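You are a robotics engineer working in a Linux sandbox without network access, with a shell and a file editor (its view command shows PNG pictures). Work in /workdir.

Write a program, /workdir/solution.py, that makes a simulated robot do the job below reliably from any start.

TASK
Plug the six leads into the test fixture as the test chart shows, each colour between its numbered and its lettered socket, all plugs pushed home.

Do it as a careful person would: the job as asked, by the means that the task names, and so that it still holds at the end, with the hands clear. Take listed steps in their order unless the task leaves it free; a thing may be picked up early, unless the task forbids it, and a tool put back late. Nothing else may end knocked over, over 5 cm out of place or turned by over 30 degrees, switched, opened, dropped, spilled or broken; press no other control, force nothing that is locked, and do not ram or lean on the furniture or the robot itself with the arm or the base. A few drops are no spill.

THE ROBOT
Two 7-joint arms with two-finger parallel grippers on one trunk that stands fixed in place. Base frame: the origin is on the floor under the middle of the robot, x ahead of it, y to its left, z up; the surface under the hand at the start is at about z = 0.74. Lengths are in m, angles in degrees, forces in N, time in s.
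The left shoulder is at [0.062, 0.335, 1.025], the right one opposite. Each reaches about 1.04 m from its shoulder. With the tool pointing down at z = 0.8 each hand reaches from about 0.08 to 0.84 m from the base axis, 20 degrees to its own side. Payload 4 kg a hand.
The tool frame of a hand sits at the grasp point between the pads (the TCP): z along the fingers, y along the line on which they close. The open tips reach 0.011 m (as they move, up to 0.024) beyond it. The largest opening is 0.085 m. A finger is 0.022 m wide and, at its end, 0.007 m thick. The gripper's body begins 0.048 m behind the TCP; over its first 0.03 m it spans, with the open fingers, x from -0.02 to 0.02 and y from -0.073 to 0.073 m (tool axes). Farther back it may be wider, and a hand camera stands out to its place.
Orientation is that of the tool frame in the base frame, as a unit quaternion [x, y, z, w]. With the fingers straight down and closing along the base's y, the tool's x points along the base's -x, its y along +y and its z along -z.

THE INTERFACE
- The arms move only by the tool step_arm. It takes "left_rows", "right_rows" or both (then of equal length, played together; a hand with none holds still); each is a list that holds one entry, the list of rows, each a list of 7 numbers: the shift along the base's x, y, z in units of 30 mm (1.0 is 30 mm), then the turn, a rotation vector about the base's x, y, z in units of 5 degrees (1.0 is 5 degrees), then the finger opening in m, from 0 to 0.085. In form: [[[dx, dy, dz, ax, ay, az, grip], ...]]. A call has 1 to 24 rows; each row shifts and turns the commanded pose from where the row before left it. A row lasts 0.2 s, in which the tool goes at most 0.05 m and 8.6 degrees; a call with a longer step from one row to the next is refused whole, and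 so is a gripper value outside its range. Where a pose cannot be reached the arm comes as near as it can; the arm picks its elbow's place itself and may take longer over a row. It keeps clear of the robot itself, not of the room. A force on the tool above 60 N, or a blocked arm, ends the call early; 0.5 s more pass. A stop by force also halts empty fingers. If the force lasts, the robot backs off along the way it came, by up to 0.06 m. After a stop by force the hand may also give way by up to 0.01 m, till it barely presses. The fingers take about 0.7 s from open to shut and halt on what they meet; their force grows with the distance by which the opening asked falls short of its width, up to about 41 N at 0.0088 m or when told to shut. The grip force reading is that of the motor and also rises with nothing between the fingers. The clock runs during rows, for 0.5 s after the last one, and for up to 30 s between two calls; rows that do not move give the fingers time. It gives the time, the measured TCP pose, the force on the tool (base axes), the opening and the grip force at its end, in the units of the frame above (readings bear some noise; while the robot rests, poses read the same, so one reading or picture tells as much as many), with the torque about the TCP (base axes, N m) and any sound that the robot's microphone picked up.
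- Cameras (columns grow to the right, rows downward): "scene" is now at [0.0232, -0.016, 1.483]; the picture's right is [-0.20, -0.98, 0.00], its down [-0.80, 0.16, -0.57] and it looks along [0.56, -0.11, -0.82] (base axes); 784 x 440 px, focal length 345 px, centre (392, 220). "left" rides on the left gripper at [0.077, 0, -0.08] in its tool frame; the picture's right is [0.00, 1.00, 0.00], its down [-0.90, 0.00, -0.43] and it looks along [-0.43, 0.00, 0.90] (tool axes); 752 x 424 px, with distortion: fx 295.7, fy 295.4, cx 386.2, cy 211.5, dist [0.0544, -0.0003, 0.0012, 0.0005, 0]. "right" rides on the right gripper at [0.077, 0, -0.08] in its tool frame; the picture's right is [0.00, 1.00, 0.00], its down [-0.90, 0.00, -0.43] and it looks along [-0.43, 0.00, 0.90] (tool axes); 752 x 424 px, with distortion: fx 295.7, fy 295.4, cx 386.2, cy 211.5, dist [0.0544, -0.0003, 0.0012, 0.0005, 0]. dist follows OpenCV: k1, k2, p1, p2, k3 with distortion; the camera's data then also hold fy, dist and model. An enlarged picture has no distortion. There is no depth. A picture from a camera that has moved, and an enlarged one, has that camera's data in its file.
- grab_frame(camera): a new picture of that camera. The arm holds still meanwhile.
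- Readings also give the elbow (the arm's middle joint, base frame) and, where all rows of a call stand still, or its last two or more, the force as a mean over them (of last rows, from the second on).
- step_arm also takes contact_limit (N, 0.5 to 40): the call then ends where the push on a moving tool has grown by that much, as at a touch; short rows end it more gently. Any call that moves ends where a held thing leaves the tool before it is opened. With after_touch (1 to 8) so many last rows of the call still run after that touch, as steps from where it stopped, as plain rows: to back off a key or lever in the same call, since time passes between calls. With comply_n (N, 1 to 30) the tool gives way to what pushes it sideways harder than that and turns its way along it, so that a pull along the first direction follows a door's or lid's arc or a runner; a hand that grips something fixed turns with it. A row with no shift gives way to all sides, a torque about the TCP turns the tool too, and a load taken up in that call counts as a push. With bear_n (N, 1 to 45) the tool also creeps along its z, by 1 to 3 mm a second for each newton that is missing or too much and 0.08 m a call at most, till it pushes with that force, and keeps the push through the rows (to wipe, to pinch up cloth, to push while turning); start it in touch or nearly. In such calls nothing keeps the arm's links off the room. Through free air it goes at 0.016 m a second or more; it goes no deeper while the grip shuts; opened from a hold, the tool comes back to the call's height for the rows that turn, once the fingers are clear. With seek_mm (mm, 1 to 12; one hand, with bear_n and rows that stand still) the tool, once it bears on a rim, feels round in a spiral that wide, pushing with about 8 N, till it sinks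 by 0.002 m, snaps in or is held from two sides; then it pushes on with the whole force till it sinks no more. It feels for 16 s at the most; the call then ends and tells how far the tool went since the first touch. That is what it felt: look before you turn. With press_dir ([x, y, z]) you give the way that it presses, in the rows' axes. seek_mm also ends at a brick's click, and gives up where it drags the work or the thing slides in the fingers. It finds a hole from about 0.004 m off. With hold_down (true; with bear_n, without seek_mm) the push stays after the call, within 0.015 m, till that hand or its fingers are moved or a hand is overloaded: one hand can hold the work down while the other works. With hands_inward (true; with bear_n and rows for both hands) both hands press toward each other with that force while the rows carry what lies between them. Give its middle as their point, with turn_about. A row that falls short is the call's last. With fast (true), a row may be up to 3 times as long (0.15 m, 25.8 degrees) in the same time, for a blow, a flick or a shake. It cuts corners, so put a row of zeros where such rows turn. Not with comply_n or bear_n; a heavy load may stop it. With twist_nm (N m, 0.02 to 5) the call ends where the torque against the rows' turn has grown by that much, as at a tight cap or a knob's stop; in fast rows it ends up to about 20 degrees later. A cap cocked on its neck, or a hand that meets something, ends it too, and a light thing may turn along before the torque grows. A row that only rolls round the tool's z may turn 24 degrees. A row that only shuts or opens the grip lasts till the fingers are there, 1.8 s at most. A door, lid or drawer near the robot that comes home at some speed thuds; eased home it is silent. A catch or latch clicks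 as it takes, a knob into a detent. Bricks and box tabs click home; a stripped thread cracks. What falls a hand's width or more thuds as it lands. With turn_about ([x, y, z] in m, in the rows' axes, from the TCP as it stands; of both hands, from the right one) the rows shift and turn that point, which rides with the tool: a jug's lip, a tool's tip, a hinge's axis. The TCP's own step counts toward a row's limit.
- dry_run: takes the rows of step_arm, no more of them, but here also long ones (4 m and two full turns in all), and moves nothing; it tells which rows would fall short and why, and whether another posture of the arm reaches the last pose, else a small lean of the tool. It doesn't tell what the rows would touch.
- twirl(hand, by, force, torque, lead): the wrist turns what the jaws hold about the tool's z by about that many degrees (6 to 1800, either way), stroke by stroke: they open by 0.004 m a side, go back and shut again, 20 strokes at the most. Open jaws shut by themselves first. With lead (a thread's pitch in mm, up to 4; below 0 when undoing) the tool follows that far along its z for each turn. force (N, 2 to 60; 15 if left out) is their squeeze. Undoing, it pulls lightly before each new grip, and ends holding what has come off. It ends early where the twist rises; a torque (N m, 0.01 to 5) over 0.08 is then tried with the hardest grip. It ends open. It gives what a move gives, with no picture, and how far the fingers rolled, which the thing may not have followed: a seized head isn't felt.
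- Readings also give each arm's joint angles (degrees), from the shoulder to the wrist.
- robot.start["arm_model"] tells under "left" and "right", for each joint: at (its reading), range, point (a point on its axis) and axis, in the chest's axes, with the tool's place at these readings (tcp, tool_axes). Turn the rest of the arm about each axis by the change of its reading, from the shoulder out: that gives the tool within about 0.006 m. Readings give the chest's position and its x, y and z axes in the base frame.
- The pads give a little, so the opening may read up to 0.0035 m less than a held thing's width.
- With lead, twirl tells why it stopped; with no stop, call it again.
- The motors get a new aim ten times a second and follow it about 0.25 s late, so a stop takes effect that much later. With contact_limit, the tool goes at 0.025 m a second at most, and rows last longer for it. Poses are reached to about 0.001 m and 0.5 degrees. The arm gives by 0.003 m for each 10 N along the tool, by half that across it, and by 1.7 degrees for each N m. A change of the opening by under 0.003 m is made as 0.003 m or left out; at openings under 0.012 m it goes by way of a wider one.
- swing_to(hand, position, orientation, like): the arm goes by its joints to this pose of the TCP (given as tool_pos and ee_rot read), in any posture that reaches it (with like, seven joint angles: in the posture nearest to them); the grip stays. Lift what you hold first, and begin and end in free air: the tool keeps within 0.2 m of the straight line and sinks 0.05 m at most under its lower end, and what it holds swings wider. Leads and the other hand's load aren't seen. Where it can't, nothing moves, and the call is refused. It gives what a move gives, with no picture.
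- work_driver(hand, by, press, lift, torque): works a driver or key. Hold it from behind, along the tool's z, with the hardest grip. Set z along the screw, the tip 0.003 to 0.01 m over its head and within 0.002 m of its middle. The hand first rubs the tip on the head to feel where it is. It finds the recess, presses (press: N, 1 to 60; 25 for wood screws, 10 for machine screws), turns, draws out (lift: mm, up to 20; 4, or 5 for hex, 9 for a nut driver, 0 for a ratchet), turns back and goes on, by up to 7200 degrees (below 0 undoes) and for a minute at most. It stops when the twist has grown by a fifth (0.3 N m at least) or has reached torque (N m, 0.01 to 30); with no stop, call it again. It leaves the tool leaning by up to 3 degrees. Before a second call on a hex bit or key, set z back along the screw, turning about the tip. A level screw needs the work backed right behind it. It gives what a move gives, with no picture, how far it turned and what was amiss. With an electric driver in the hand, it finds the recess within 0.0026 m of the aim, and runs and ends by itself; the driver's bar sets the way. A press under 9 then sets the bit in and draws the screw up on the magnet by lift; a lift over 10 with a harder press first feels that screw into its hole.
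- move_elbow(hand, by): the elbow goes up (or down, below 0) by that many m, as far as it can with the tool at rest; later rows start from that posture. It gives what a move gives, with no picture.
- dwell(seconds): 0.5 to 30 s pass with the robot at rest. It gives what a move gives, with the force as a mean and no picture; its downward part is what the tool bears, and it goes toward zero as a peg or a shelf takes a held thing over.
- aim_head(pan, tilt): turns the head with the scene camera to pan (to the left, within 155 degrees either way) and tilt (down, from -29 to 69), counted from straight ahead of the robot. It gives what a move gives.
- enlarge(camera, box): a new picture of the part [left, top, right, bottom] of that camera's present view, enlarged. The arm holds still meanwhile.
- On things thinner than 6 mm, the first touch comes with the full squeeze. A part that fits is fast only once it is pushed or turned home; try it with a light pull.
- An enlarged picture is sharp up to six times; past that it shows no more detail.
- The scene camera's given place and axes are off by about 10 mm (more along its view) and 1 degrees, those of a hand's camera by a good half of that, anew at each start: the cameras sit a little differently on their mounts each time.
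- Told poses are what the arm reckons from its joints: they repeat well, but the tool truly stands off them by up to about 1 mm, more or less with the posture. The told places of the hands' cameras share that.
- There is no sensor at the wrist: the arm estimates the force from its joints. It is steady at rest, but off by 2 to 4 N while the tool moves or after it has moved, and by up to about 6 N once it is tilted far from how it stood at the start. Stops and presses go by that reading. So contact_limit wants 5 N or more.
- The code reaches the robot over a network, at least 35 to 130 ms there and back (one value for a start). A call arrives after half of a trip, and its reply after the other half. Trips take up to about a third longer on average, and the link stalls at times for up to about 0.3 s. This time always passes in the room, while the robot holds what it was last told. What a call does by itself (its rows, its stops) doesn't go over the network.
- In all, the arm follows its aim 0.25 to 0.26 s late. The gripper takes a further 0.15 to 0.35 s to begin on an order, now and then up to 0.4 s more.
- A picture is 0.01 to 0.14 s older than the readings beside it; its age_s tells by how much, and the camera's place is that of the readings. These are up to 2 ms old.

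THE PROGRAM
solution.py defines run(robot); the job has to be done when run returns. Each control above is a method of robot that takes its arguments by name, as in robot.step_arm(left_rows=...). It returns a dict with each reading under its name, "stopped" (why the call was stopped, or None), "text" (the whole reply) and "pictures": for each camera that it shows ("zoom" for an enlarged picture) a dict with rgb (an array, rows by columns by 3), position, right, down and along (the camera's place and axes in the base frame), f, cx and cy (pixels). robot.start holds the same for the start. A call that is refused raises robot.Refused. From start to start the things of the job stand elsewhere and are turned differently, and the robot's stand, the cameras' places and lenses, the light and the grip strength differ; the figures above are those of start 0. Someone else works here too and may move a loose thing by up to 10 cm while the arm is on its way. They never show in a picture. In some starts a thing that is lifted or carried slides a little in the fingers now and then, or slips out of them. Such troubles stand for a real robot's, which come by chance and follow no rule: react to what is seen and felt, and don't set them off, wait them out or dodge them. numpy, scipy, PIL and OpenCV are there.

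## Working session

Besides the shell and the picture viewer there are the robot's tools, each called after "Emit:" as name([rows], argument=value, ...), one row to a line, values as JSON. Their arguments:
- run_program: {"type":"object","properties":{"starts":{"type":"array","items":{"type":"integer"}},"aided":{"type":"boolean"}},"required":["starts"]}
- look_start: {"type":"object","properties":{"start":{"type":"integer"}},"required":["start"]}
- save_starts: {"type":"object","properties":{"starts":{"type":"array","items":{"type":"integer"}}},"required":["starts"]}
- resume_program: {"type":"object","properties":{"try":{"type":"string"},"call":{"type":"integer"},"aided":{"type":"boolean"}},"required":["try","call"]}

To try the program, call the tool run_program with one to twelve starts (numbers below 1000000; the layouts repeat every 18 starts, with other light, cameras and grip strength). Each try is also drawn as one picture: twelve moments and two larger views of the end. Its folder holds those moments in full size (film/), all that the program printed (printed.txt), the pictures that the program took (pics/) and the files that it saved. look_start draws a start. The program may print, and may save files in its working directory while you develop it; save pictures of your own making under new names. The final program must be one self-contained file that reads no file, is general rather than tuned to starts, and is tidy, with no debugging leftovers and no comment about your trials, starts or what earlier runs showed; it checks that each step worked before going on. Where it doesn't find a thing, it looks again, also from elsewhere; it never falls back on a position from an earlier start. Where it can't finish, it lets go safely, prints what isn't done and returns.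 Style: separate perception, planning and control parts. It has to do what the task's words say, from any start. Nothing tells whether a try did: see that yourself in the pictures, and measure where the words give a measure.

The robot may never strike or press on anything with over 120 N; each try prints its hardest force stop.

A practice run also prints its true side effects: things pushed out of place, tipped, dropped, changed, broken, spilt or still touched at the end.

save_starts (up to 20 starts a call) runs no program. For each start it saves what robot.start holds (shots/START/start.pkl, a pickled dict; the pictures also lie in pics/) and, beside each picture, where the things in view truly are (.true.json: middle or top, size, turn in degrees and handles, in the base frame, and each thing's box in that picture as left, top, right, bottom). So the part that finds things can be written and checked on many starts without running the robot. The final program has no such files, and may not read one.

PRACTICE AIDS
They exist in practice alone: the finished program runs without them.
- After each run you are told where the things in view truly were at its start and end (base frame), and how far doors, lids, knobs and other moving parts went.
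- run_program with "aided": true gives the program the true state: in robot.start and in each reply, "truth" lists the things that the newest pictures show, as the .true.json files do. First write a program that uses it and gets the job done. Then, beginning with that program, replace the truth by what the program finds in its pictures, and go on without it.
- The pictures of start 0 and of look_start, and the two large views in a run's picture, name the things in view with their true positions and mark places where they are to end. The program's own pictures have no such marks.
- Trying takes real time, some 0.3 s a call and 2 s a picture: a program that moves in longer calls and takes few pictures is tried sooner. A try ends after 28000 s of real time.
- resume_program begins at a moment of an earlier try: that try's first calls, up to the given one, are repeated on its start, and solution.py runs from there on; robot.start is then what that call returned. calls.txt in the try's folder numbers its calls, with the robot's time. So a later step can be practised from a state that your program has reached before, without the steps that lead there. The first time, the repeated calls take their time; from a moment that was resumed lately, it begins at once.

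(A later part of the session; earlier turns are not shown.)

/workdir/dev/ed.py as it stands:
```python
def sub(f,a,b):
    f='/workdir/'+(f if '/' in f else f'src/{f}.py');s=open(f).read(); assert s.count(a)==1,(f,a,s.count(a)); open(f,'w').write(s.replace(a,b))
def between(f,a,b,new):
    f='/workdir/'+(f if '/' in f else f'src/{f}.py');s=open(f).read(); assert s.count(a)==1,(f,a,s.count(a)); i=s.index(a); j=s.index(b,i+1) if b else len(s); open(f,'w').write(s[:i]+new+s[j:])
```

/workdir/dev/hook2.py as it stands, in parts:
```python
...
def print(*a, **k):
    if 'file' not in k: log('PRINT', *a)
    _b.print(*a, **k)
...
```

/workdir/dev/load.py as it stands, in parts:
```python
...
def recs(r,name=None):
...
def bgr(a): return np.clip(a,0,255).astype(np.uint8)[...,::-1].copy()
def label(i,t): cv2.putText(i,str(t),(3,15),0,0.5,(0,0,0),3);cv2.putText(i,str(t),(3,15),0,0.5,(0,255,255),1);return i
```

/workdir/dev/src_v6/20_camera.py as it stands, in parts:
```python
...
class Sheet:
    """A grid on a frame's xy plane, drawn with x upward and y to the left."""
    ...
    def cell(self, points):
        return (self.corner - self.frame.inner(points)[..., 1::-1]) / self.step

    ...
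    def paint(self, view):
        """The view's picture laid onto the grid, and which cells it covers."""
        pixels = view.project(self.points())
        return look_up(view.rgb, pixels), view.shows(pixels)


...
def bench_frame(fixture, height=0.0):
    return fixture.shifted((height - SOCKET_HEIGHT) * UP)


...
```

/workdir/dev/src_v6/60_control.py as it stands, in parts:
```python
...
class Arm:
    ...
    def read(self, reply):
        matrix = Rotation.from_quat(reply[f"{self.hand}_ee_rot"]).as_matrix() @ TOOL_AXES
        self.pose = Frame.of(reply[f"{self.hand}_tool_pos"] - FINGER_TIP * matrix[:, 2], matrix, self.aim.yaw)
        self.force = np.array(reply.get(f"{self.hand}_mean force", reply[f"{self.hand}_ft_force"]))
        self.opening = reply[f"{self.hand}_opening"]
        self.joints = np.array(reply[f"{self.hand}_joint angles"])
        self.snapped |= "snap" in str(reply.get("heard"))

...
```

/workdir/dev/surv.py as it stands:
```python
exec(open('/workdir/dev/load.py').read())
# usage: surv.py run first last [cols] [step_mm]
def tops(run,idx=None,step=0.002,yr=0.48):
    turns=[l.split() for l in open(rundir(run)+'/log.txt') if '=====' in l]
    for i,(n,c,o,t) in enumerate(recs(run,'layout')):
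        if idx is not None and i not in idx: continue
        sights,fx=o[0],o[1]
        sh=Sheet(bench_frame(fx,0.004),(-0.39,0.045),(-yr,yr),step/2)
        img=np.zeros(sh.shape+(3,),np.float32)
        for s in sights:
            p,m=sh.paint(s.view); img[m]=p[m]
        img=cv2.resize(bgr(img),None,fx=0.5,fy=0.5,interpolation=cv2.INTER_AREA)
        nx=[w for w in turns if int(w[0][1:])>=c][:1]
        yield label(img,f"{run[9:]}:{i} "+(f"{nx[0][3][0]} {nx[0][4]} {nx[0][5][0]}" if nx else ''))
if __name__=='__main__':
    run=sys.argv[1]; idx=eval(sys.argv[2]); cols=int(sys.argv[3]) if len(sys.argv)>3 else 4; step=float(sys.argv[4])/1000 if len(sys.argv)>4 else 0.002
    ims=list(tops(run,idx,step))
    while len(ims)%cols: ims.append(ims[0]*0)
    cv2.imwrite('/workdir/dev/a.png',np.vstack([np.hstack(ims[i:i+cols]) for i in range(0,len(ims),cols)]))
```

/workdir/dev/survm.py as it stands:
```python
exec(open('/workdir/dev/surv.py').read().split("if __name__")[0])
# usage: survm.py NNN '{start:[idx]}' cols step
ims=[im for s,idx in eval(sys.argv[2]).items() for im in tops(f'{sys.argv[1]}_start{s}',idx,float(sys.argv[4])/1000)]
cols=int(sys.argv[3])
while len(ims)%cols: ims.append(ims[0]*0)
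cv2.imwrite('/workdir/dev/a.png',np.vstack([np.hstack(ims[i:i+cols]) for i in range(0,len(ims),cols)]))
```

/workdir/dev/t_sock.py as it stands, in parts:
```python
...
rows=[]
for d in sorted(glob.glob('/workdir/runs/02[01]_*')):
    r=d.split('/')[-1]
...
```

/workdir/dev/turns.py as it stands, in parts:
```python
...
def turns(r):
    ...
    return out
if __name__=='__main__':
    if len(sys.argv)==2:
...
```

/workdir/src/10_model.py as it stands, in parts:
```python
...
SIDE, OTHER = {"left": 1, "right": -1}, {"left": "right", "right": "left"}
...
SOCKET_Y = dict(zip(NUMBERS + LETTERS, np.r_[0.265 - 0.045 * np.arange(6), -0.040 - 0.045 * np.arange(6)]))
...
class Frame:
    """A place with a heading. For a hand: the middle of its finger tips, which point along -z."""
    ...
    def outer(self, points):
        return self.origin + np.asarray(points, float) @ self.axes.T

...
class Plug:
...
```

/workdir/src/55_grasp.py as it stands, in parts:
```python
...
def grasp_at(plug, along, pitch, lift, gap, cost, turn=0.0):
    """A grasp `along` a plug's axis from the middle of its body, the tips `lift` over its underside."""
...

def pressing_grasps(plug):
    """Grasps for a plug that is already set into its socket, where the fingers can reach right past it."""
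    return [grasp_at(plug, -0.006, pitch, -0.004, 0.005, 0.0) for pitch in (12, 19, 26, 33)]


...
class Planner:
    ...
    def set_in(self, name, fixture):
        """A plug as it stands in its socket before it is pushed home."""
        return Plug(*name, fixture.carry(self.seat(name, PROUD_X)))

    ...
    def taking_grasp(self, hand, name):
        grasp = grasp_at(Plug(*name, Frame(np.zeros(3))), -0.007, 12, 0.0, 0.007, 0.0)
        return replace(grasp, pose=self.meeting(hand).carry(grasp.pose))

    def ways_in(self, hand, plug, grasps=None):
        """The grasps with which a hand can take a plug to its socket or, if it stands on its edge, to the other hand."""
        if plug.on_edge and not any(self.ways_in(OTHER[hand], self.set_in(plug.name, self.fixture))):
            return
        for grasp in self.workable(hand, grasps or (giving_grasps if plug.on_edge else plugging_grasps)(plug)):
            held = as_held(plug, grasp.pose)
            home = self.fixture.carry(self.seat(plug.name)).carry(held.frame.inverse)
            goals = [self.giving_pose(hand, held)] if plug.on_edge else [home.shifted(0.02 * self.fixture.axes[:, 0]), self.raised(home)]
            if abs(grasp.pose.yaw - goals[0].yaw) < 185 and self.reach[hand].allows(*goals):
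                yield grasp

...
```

View /workdir/dev/a.png

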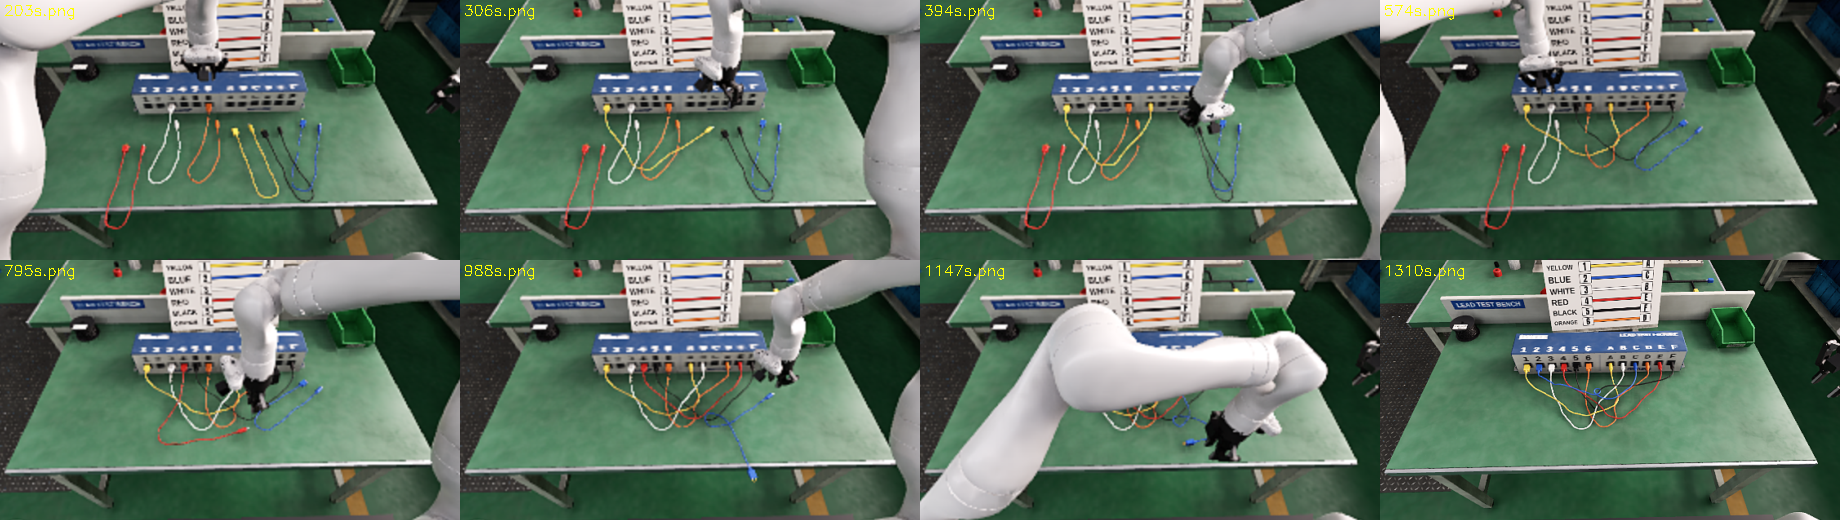

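```bash
cd /workdir && python3 - <<'E'
exec(open('dev/ed.py').read())
sub('55_grasp','''        grasp = grasp_at(Plug(*name, Frame(np.zeros(3))), -0.007, 12, 0.0, 0.007, 0.0)
''','''        grasp = receiving_grasp(Plug(*name, Frame(np.zeros(3))))
''')
sub('55_grasp','''def pressing_grasps(plug):''','''def receiving_grasp(plug):
    return grasp_at(plug, -0.007, 12, 0.0, 0.007, 0.0)


def pressing_grasps(plug):''')
sub('55_grasp','''        if plug.on_edge and not any(self.ways_in(OTHER[hand], self.set_in(plug.name, self.fixture))):
''','''        set_in = self.set_in(plug.name, self.fixture)
        if plug.on_edge and not any(self.ways_in(OTHER[hand], set_in, [receiving_grasp(set_in)])):
''')
E
python3 dev/survm.py 021 '{51:[0,4,5,6,8,13],55:[0,5,7,9,11,13],66:[0,6,8,12,16,17]}' 3 1.5
```

```text
(no output)
```

View /workdir/dev/a.png

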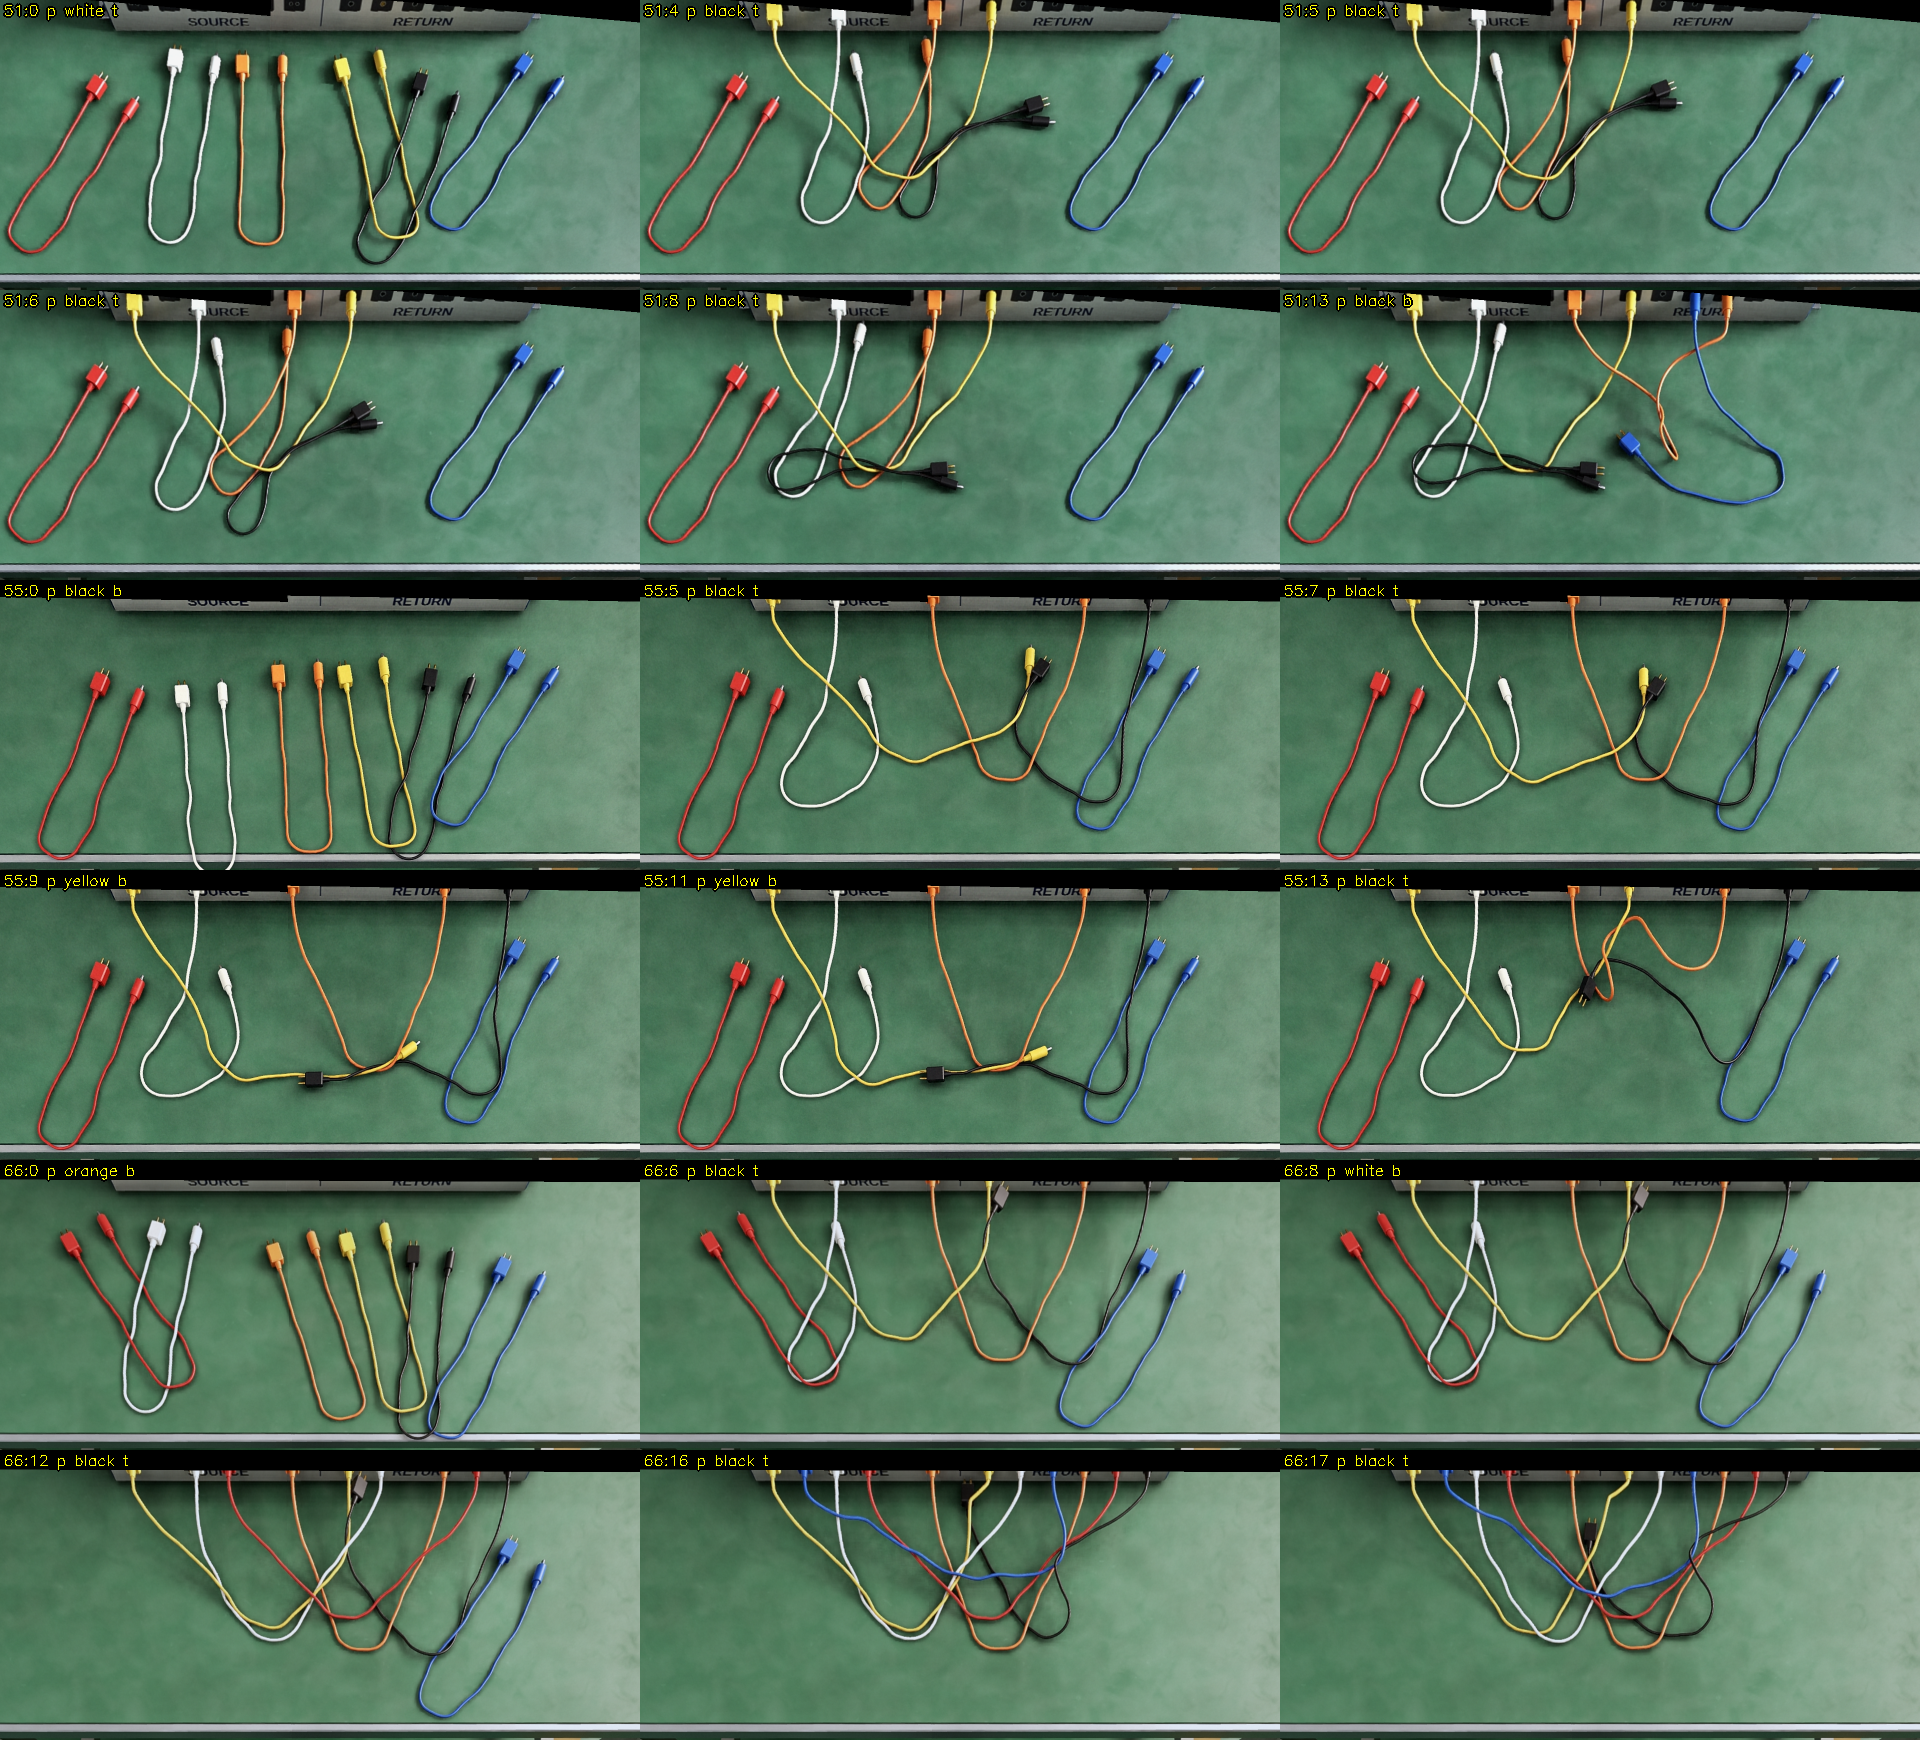

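```bash
cd /workdir
cat > dev/bylay.py <<'E'
import sys,glob
sys.path.insert(0,'/workdir/dev');from turns import turns
R=[d.split('/')[-1] for n in sys.argv[1:] for d in glob.glob(f'/workdir/runs/{n}_*')]
for r in sorted(R,key=lambda r:(int(r[9:])%18,r)):
    T=turns(r);seq=[];cnt={}
    for t in T:
        cnt[t['n']]=cnt.get(t['n'],0)+(not t['f'].startswith('AR'))
        if '+' in t['f']: seq.append(t['n'])
    print(int(r[9:])%18,r[:3],*[n+(f'({cnt[n]})' if cnt[n]>1 else '') for n in seq+[n for n in cnt if n not in seq]])
E
python3 dev/bylay.py 016 020 021; cat dev/init_m.py | head -20
```

```text
0 020 kB oB wT oT yT yB(3) kT wB rT rB bB bT(2)
1 016 oB oT kB wT yT bB rT kT(3) yB(6) rB wB bT
1 020 oB oT kB wT yT bB rT rB wB bT yB(5) kT(9)
1 021 kB wT oB oT yT yB(4) kT(5) wB bB bT rT rB
2 020 yB oB oT wT yT wB kT kB bB bT(2) rT rB
3 016 oT wT yT oB yB wB rT kT kB bB rB bT(2)
3 020 oT wT yT oB yB(3) kT kB wB bB bT rT rB(2)
3 021 yB oT kT kB oB(4) wB wT yT rT rB bB bT(3)
4 016 kB oB oT kT wT rT yT wB yB rB bB bT
4 020 kB wT oB oT kT yT(2) wB yB(2) bB bT rT rB
5 016 wT oT yT yB kB kT bB(3) bT wB rT rB(2) bB(3) oB(11)
5 020 kB wT oB oT yT yB kT wB bB bT rT rB
5 021 oT wT yT yB kB kT oB(2) wB bB bT rT rB
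6 016 yB kB oB oT wT yT rT wB(2) kT rB bB bT
6 021 kB wT yB oB oT yT wB kT rT rB bB bT
7 016 yB kB oB oT wT yT kT(2) wB rT rB bB bT(11)
7 020 kB oB oT kT yB wB wT bB rT rB bT yT(5)
7 021 kB oB oT yB wT yT kT wB bB bT rT rB
8 020 kB yT yB oB oT kT wB wT(2) rT rB bB(2) bT
9 016 wT yB oB oT yT kB(2) kT bB bT(3) wB rT rB
9 020 yB oB oT wT yT wB kB kT bB bT(4) rT rB
9 021 wT yT yB kB oB oT(2) bB wB rT kT(7) rB bT(20)
10 020 kB yB(2) oB oT(2) wB wT yT kT(2) bB bT rT rB
11 016 wT kB yB oB oT yT kT bB wB bT rT(2) rB
11 021 kB yB oB oT wT yT(2) wB kT(2) rT rB bB bT
12 020 kB oB oT wT yT yB wB(2) rT rB(3) bB bT kT(8)
12 021 oB oT wT kB yT yB wB rT rB bB bT kT(5)
13 020 kB oB oT yB kT wT wB yT(2) rT rB bB bT
14 016 wT oT yT wB yB kT kB oB rT rB bB bT
14 021 wT oT yT yB kT kB oB wB rT rB bB bT
15 016 oT wT yT yB kT kB oB(2) wB rT rB bB bT
15 021 wT oT yT yB oB(2) bB kT(6) bT kB(21) wB(2) rT rB
16 016 yB kB oB wT oT yT kT wB bB bT rT rB(4)
16 021 kB oB oT wT yT yB kT wB rT rB(2) bB bT
17 016 kB wT oT yT kT oB yB wB(2) bB rT rB bT
17 021 kB wT oT yT kT oB yB wB(2) rT rB bB bT
exec(open('/workdir/dev/load.py').read())
L=pickle.load(open('/workdir/dev/init.pkl','rb'))
ids=eval(sys.argv[1]);cols=int(sys.argv[2]);step=float(sys.argv[3])/1000
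ims=[]
for s in ids:
    views,fx,e=L[s]
    sh=Sheet(bench_frame(fx,0.004),(-0.42,0.045),(-0.46,0.46),step/2)
    img=np.zeros(sh.shape+(3,),np.float32)
    for v in views:
        p,m=sh.paint(v); img[m]=p[m]
    ims.append(label(cv2.resize(bgr(img),None,fx=0.5,fy=0.5,interpolation=cv2.INTER_AREA),f'{s} {fx.origin[0]:.3f} {fx.origin[1]:.3f}'))
while len(ims)%cols: ims.append(ims[0]*0)
cv2.imwrite('/workdir/dev/a.png',np.vstack([np.hstack(ims[i:i+cols]) for i in range(0,len(ims),cols)]))
```

```bash
cd /workdir && python3 dev/init_m.py '[0,1,3,5,7,9,12,15,17]' 3 1.4; cat dev/t_plan.py | tail -5
```

```text
        d=min([least_gap(o.places[n],o.course(c,l)[1-e_] if c==n[0] else o.course(c,l)) for c,l in leads.items() if len(l)<2]+[1])
        ov=sum(least_gap(o.course(n[0],leads[n[0]])[e_],o.course(c,l))<.008 for c,l in leads.items() if len(l)<2 and c!=n[0])
        ok=any(any(pl.ways_in(h,P[s][n])) for h in HANDS)
        out.append(nm(n)+'^'*ov+(f'({d*1000:.0f})' if d<0.03 else '')+'!'*(not ok));loose=loose-{n}
    print(s,f'{o.remainder(o.loose):.1f}',*out,f'{time.time()-t0:.1f}s')Traceback (most recent call last):
  File "/workdir/dev/init_m.py", line 6, in <module>
    views,fx,e=L[s]
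               ~^^^
KeyError: 17
```

View /workdir/dev/a.png

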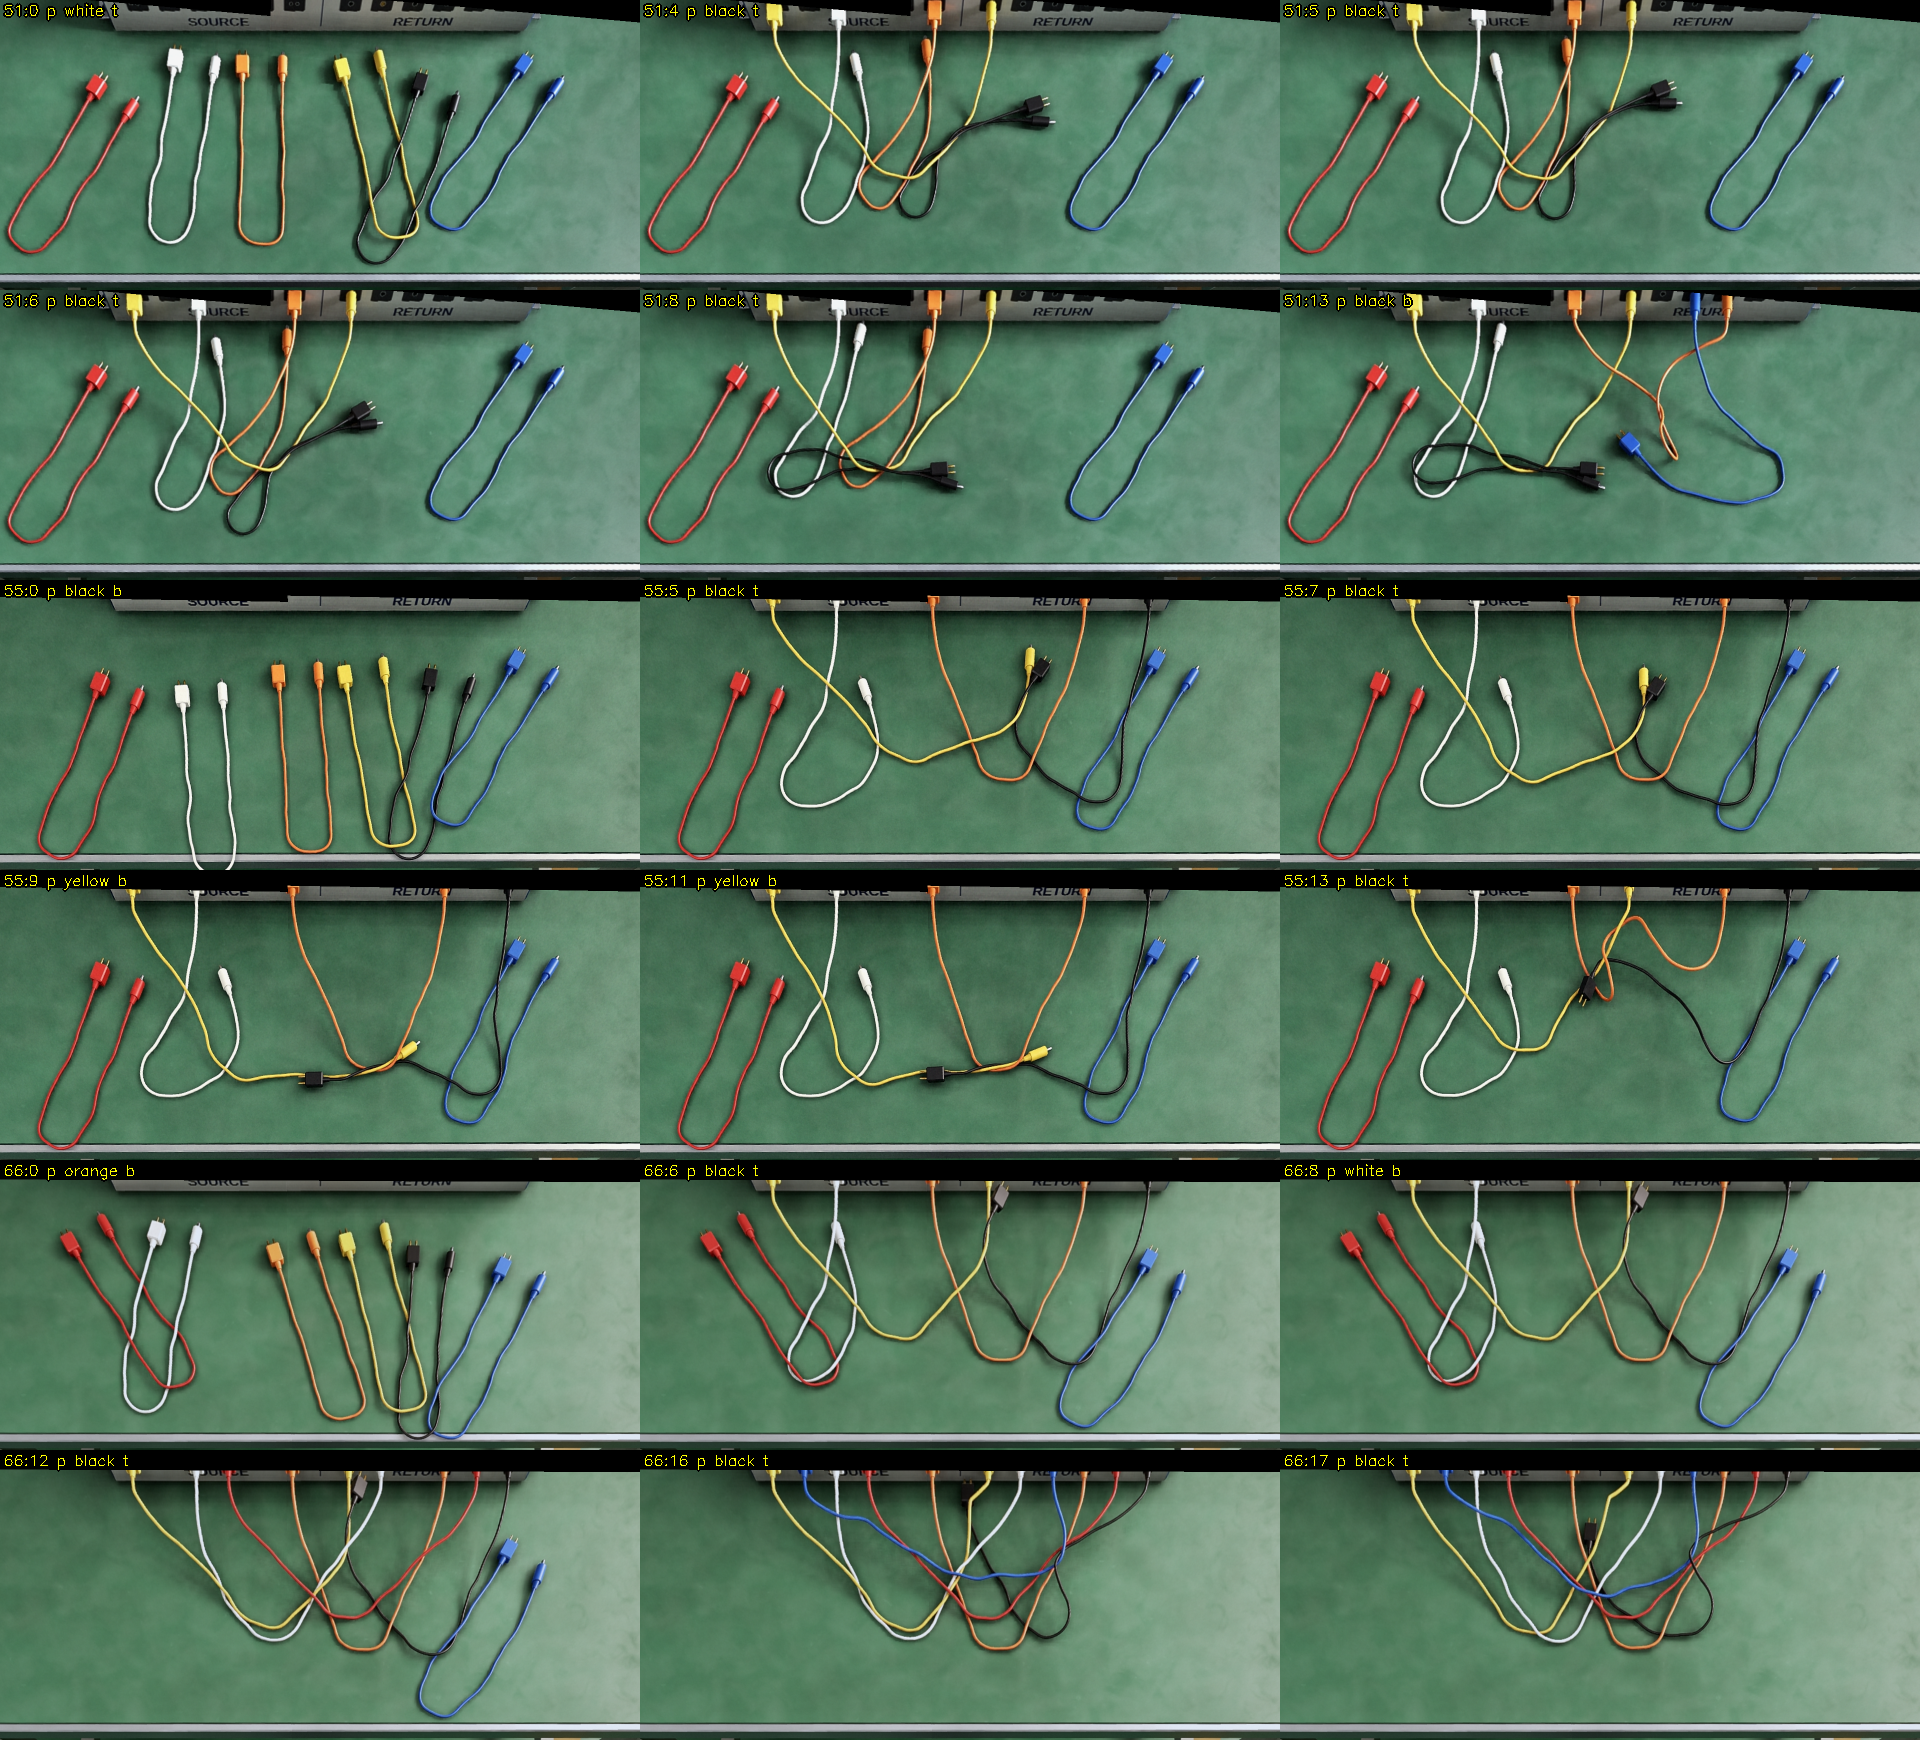

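```bash
cd /workdir && cat > dev/first.py <<'E'
exec(open('/workdir/dev/load.py').read())
FIRST={int(d.split('start')[1])%18:d.split('/')[-1] for d in sorted(glob.glob('/workdir/runs/02[01]_*'))}
def first(l):
    o=next(recs(FIRST[l],'layout'))[2];return [s.view for s in o[0]],o[1],o[2]
if __name__=='__main__':
  ims=[];cols=int(sys.argv[2])
  for l in eval(sys.argv[1]):
    views,fx,e=first(l)
    sh=Sheet(bench_frame(fx,0.004),(-0.39,0.0),(-0.46,0.46),0.00072)
    img=np.zeros(sh.shape+(3,),np.float32)
    for v in views:
        p,m=sh.paint(v); img[m]=p[m]
    img=bgr(img)
    for y,c in zip(SOCKET_Y.values(),'ybwrkoywbork'): cv2.putText(img,c,tuple(np.int32(sh.cell(fx.outer([-.016,y+.005,0])))),0,1,(255,255,255),2)
    ims.append(label(cv2.resize(img,None,fx=0.5,fy=0.5,interpolation=cv2.INTER_AREA),l))
  while len(ims)%cols: ims.append(ims[0]*0)
  cv2.imwrite('/workdir/dev/a.png',np.vstack([np.hstack(ims[i:i+cols]) for i in range(0,len(ims),cols)]))
E
python3 dev/first.py 'range(18)' 3 && echo ok
```

```text
ok
```

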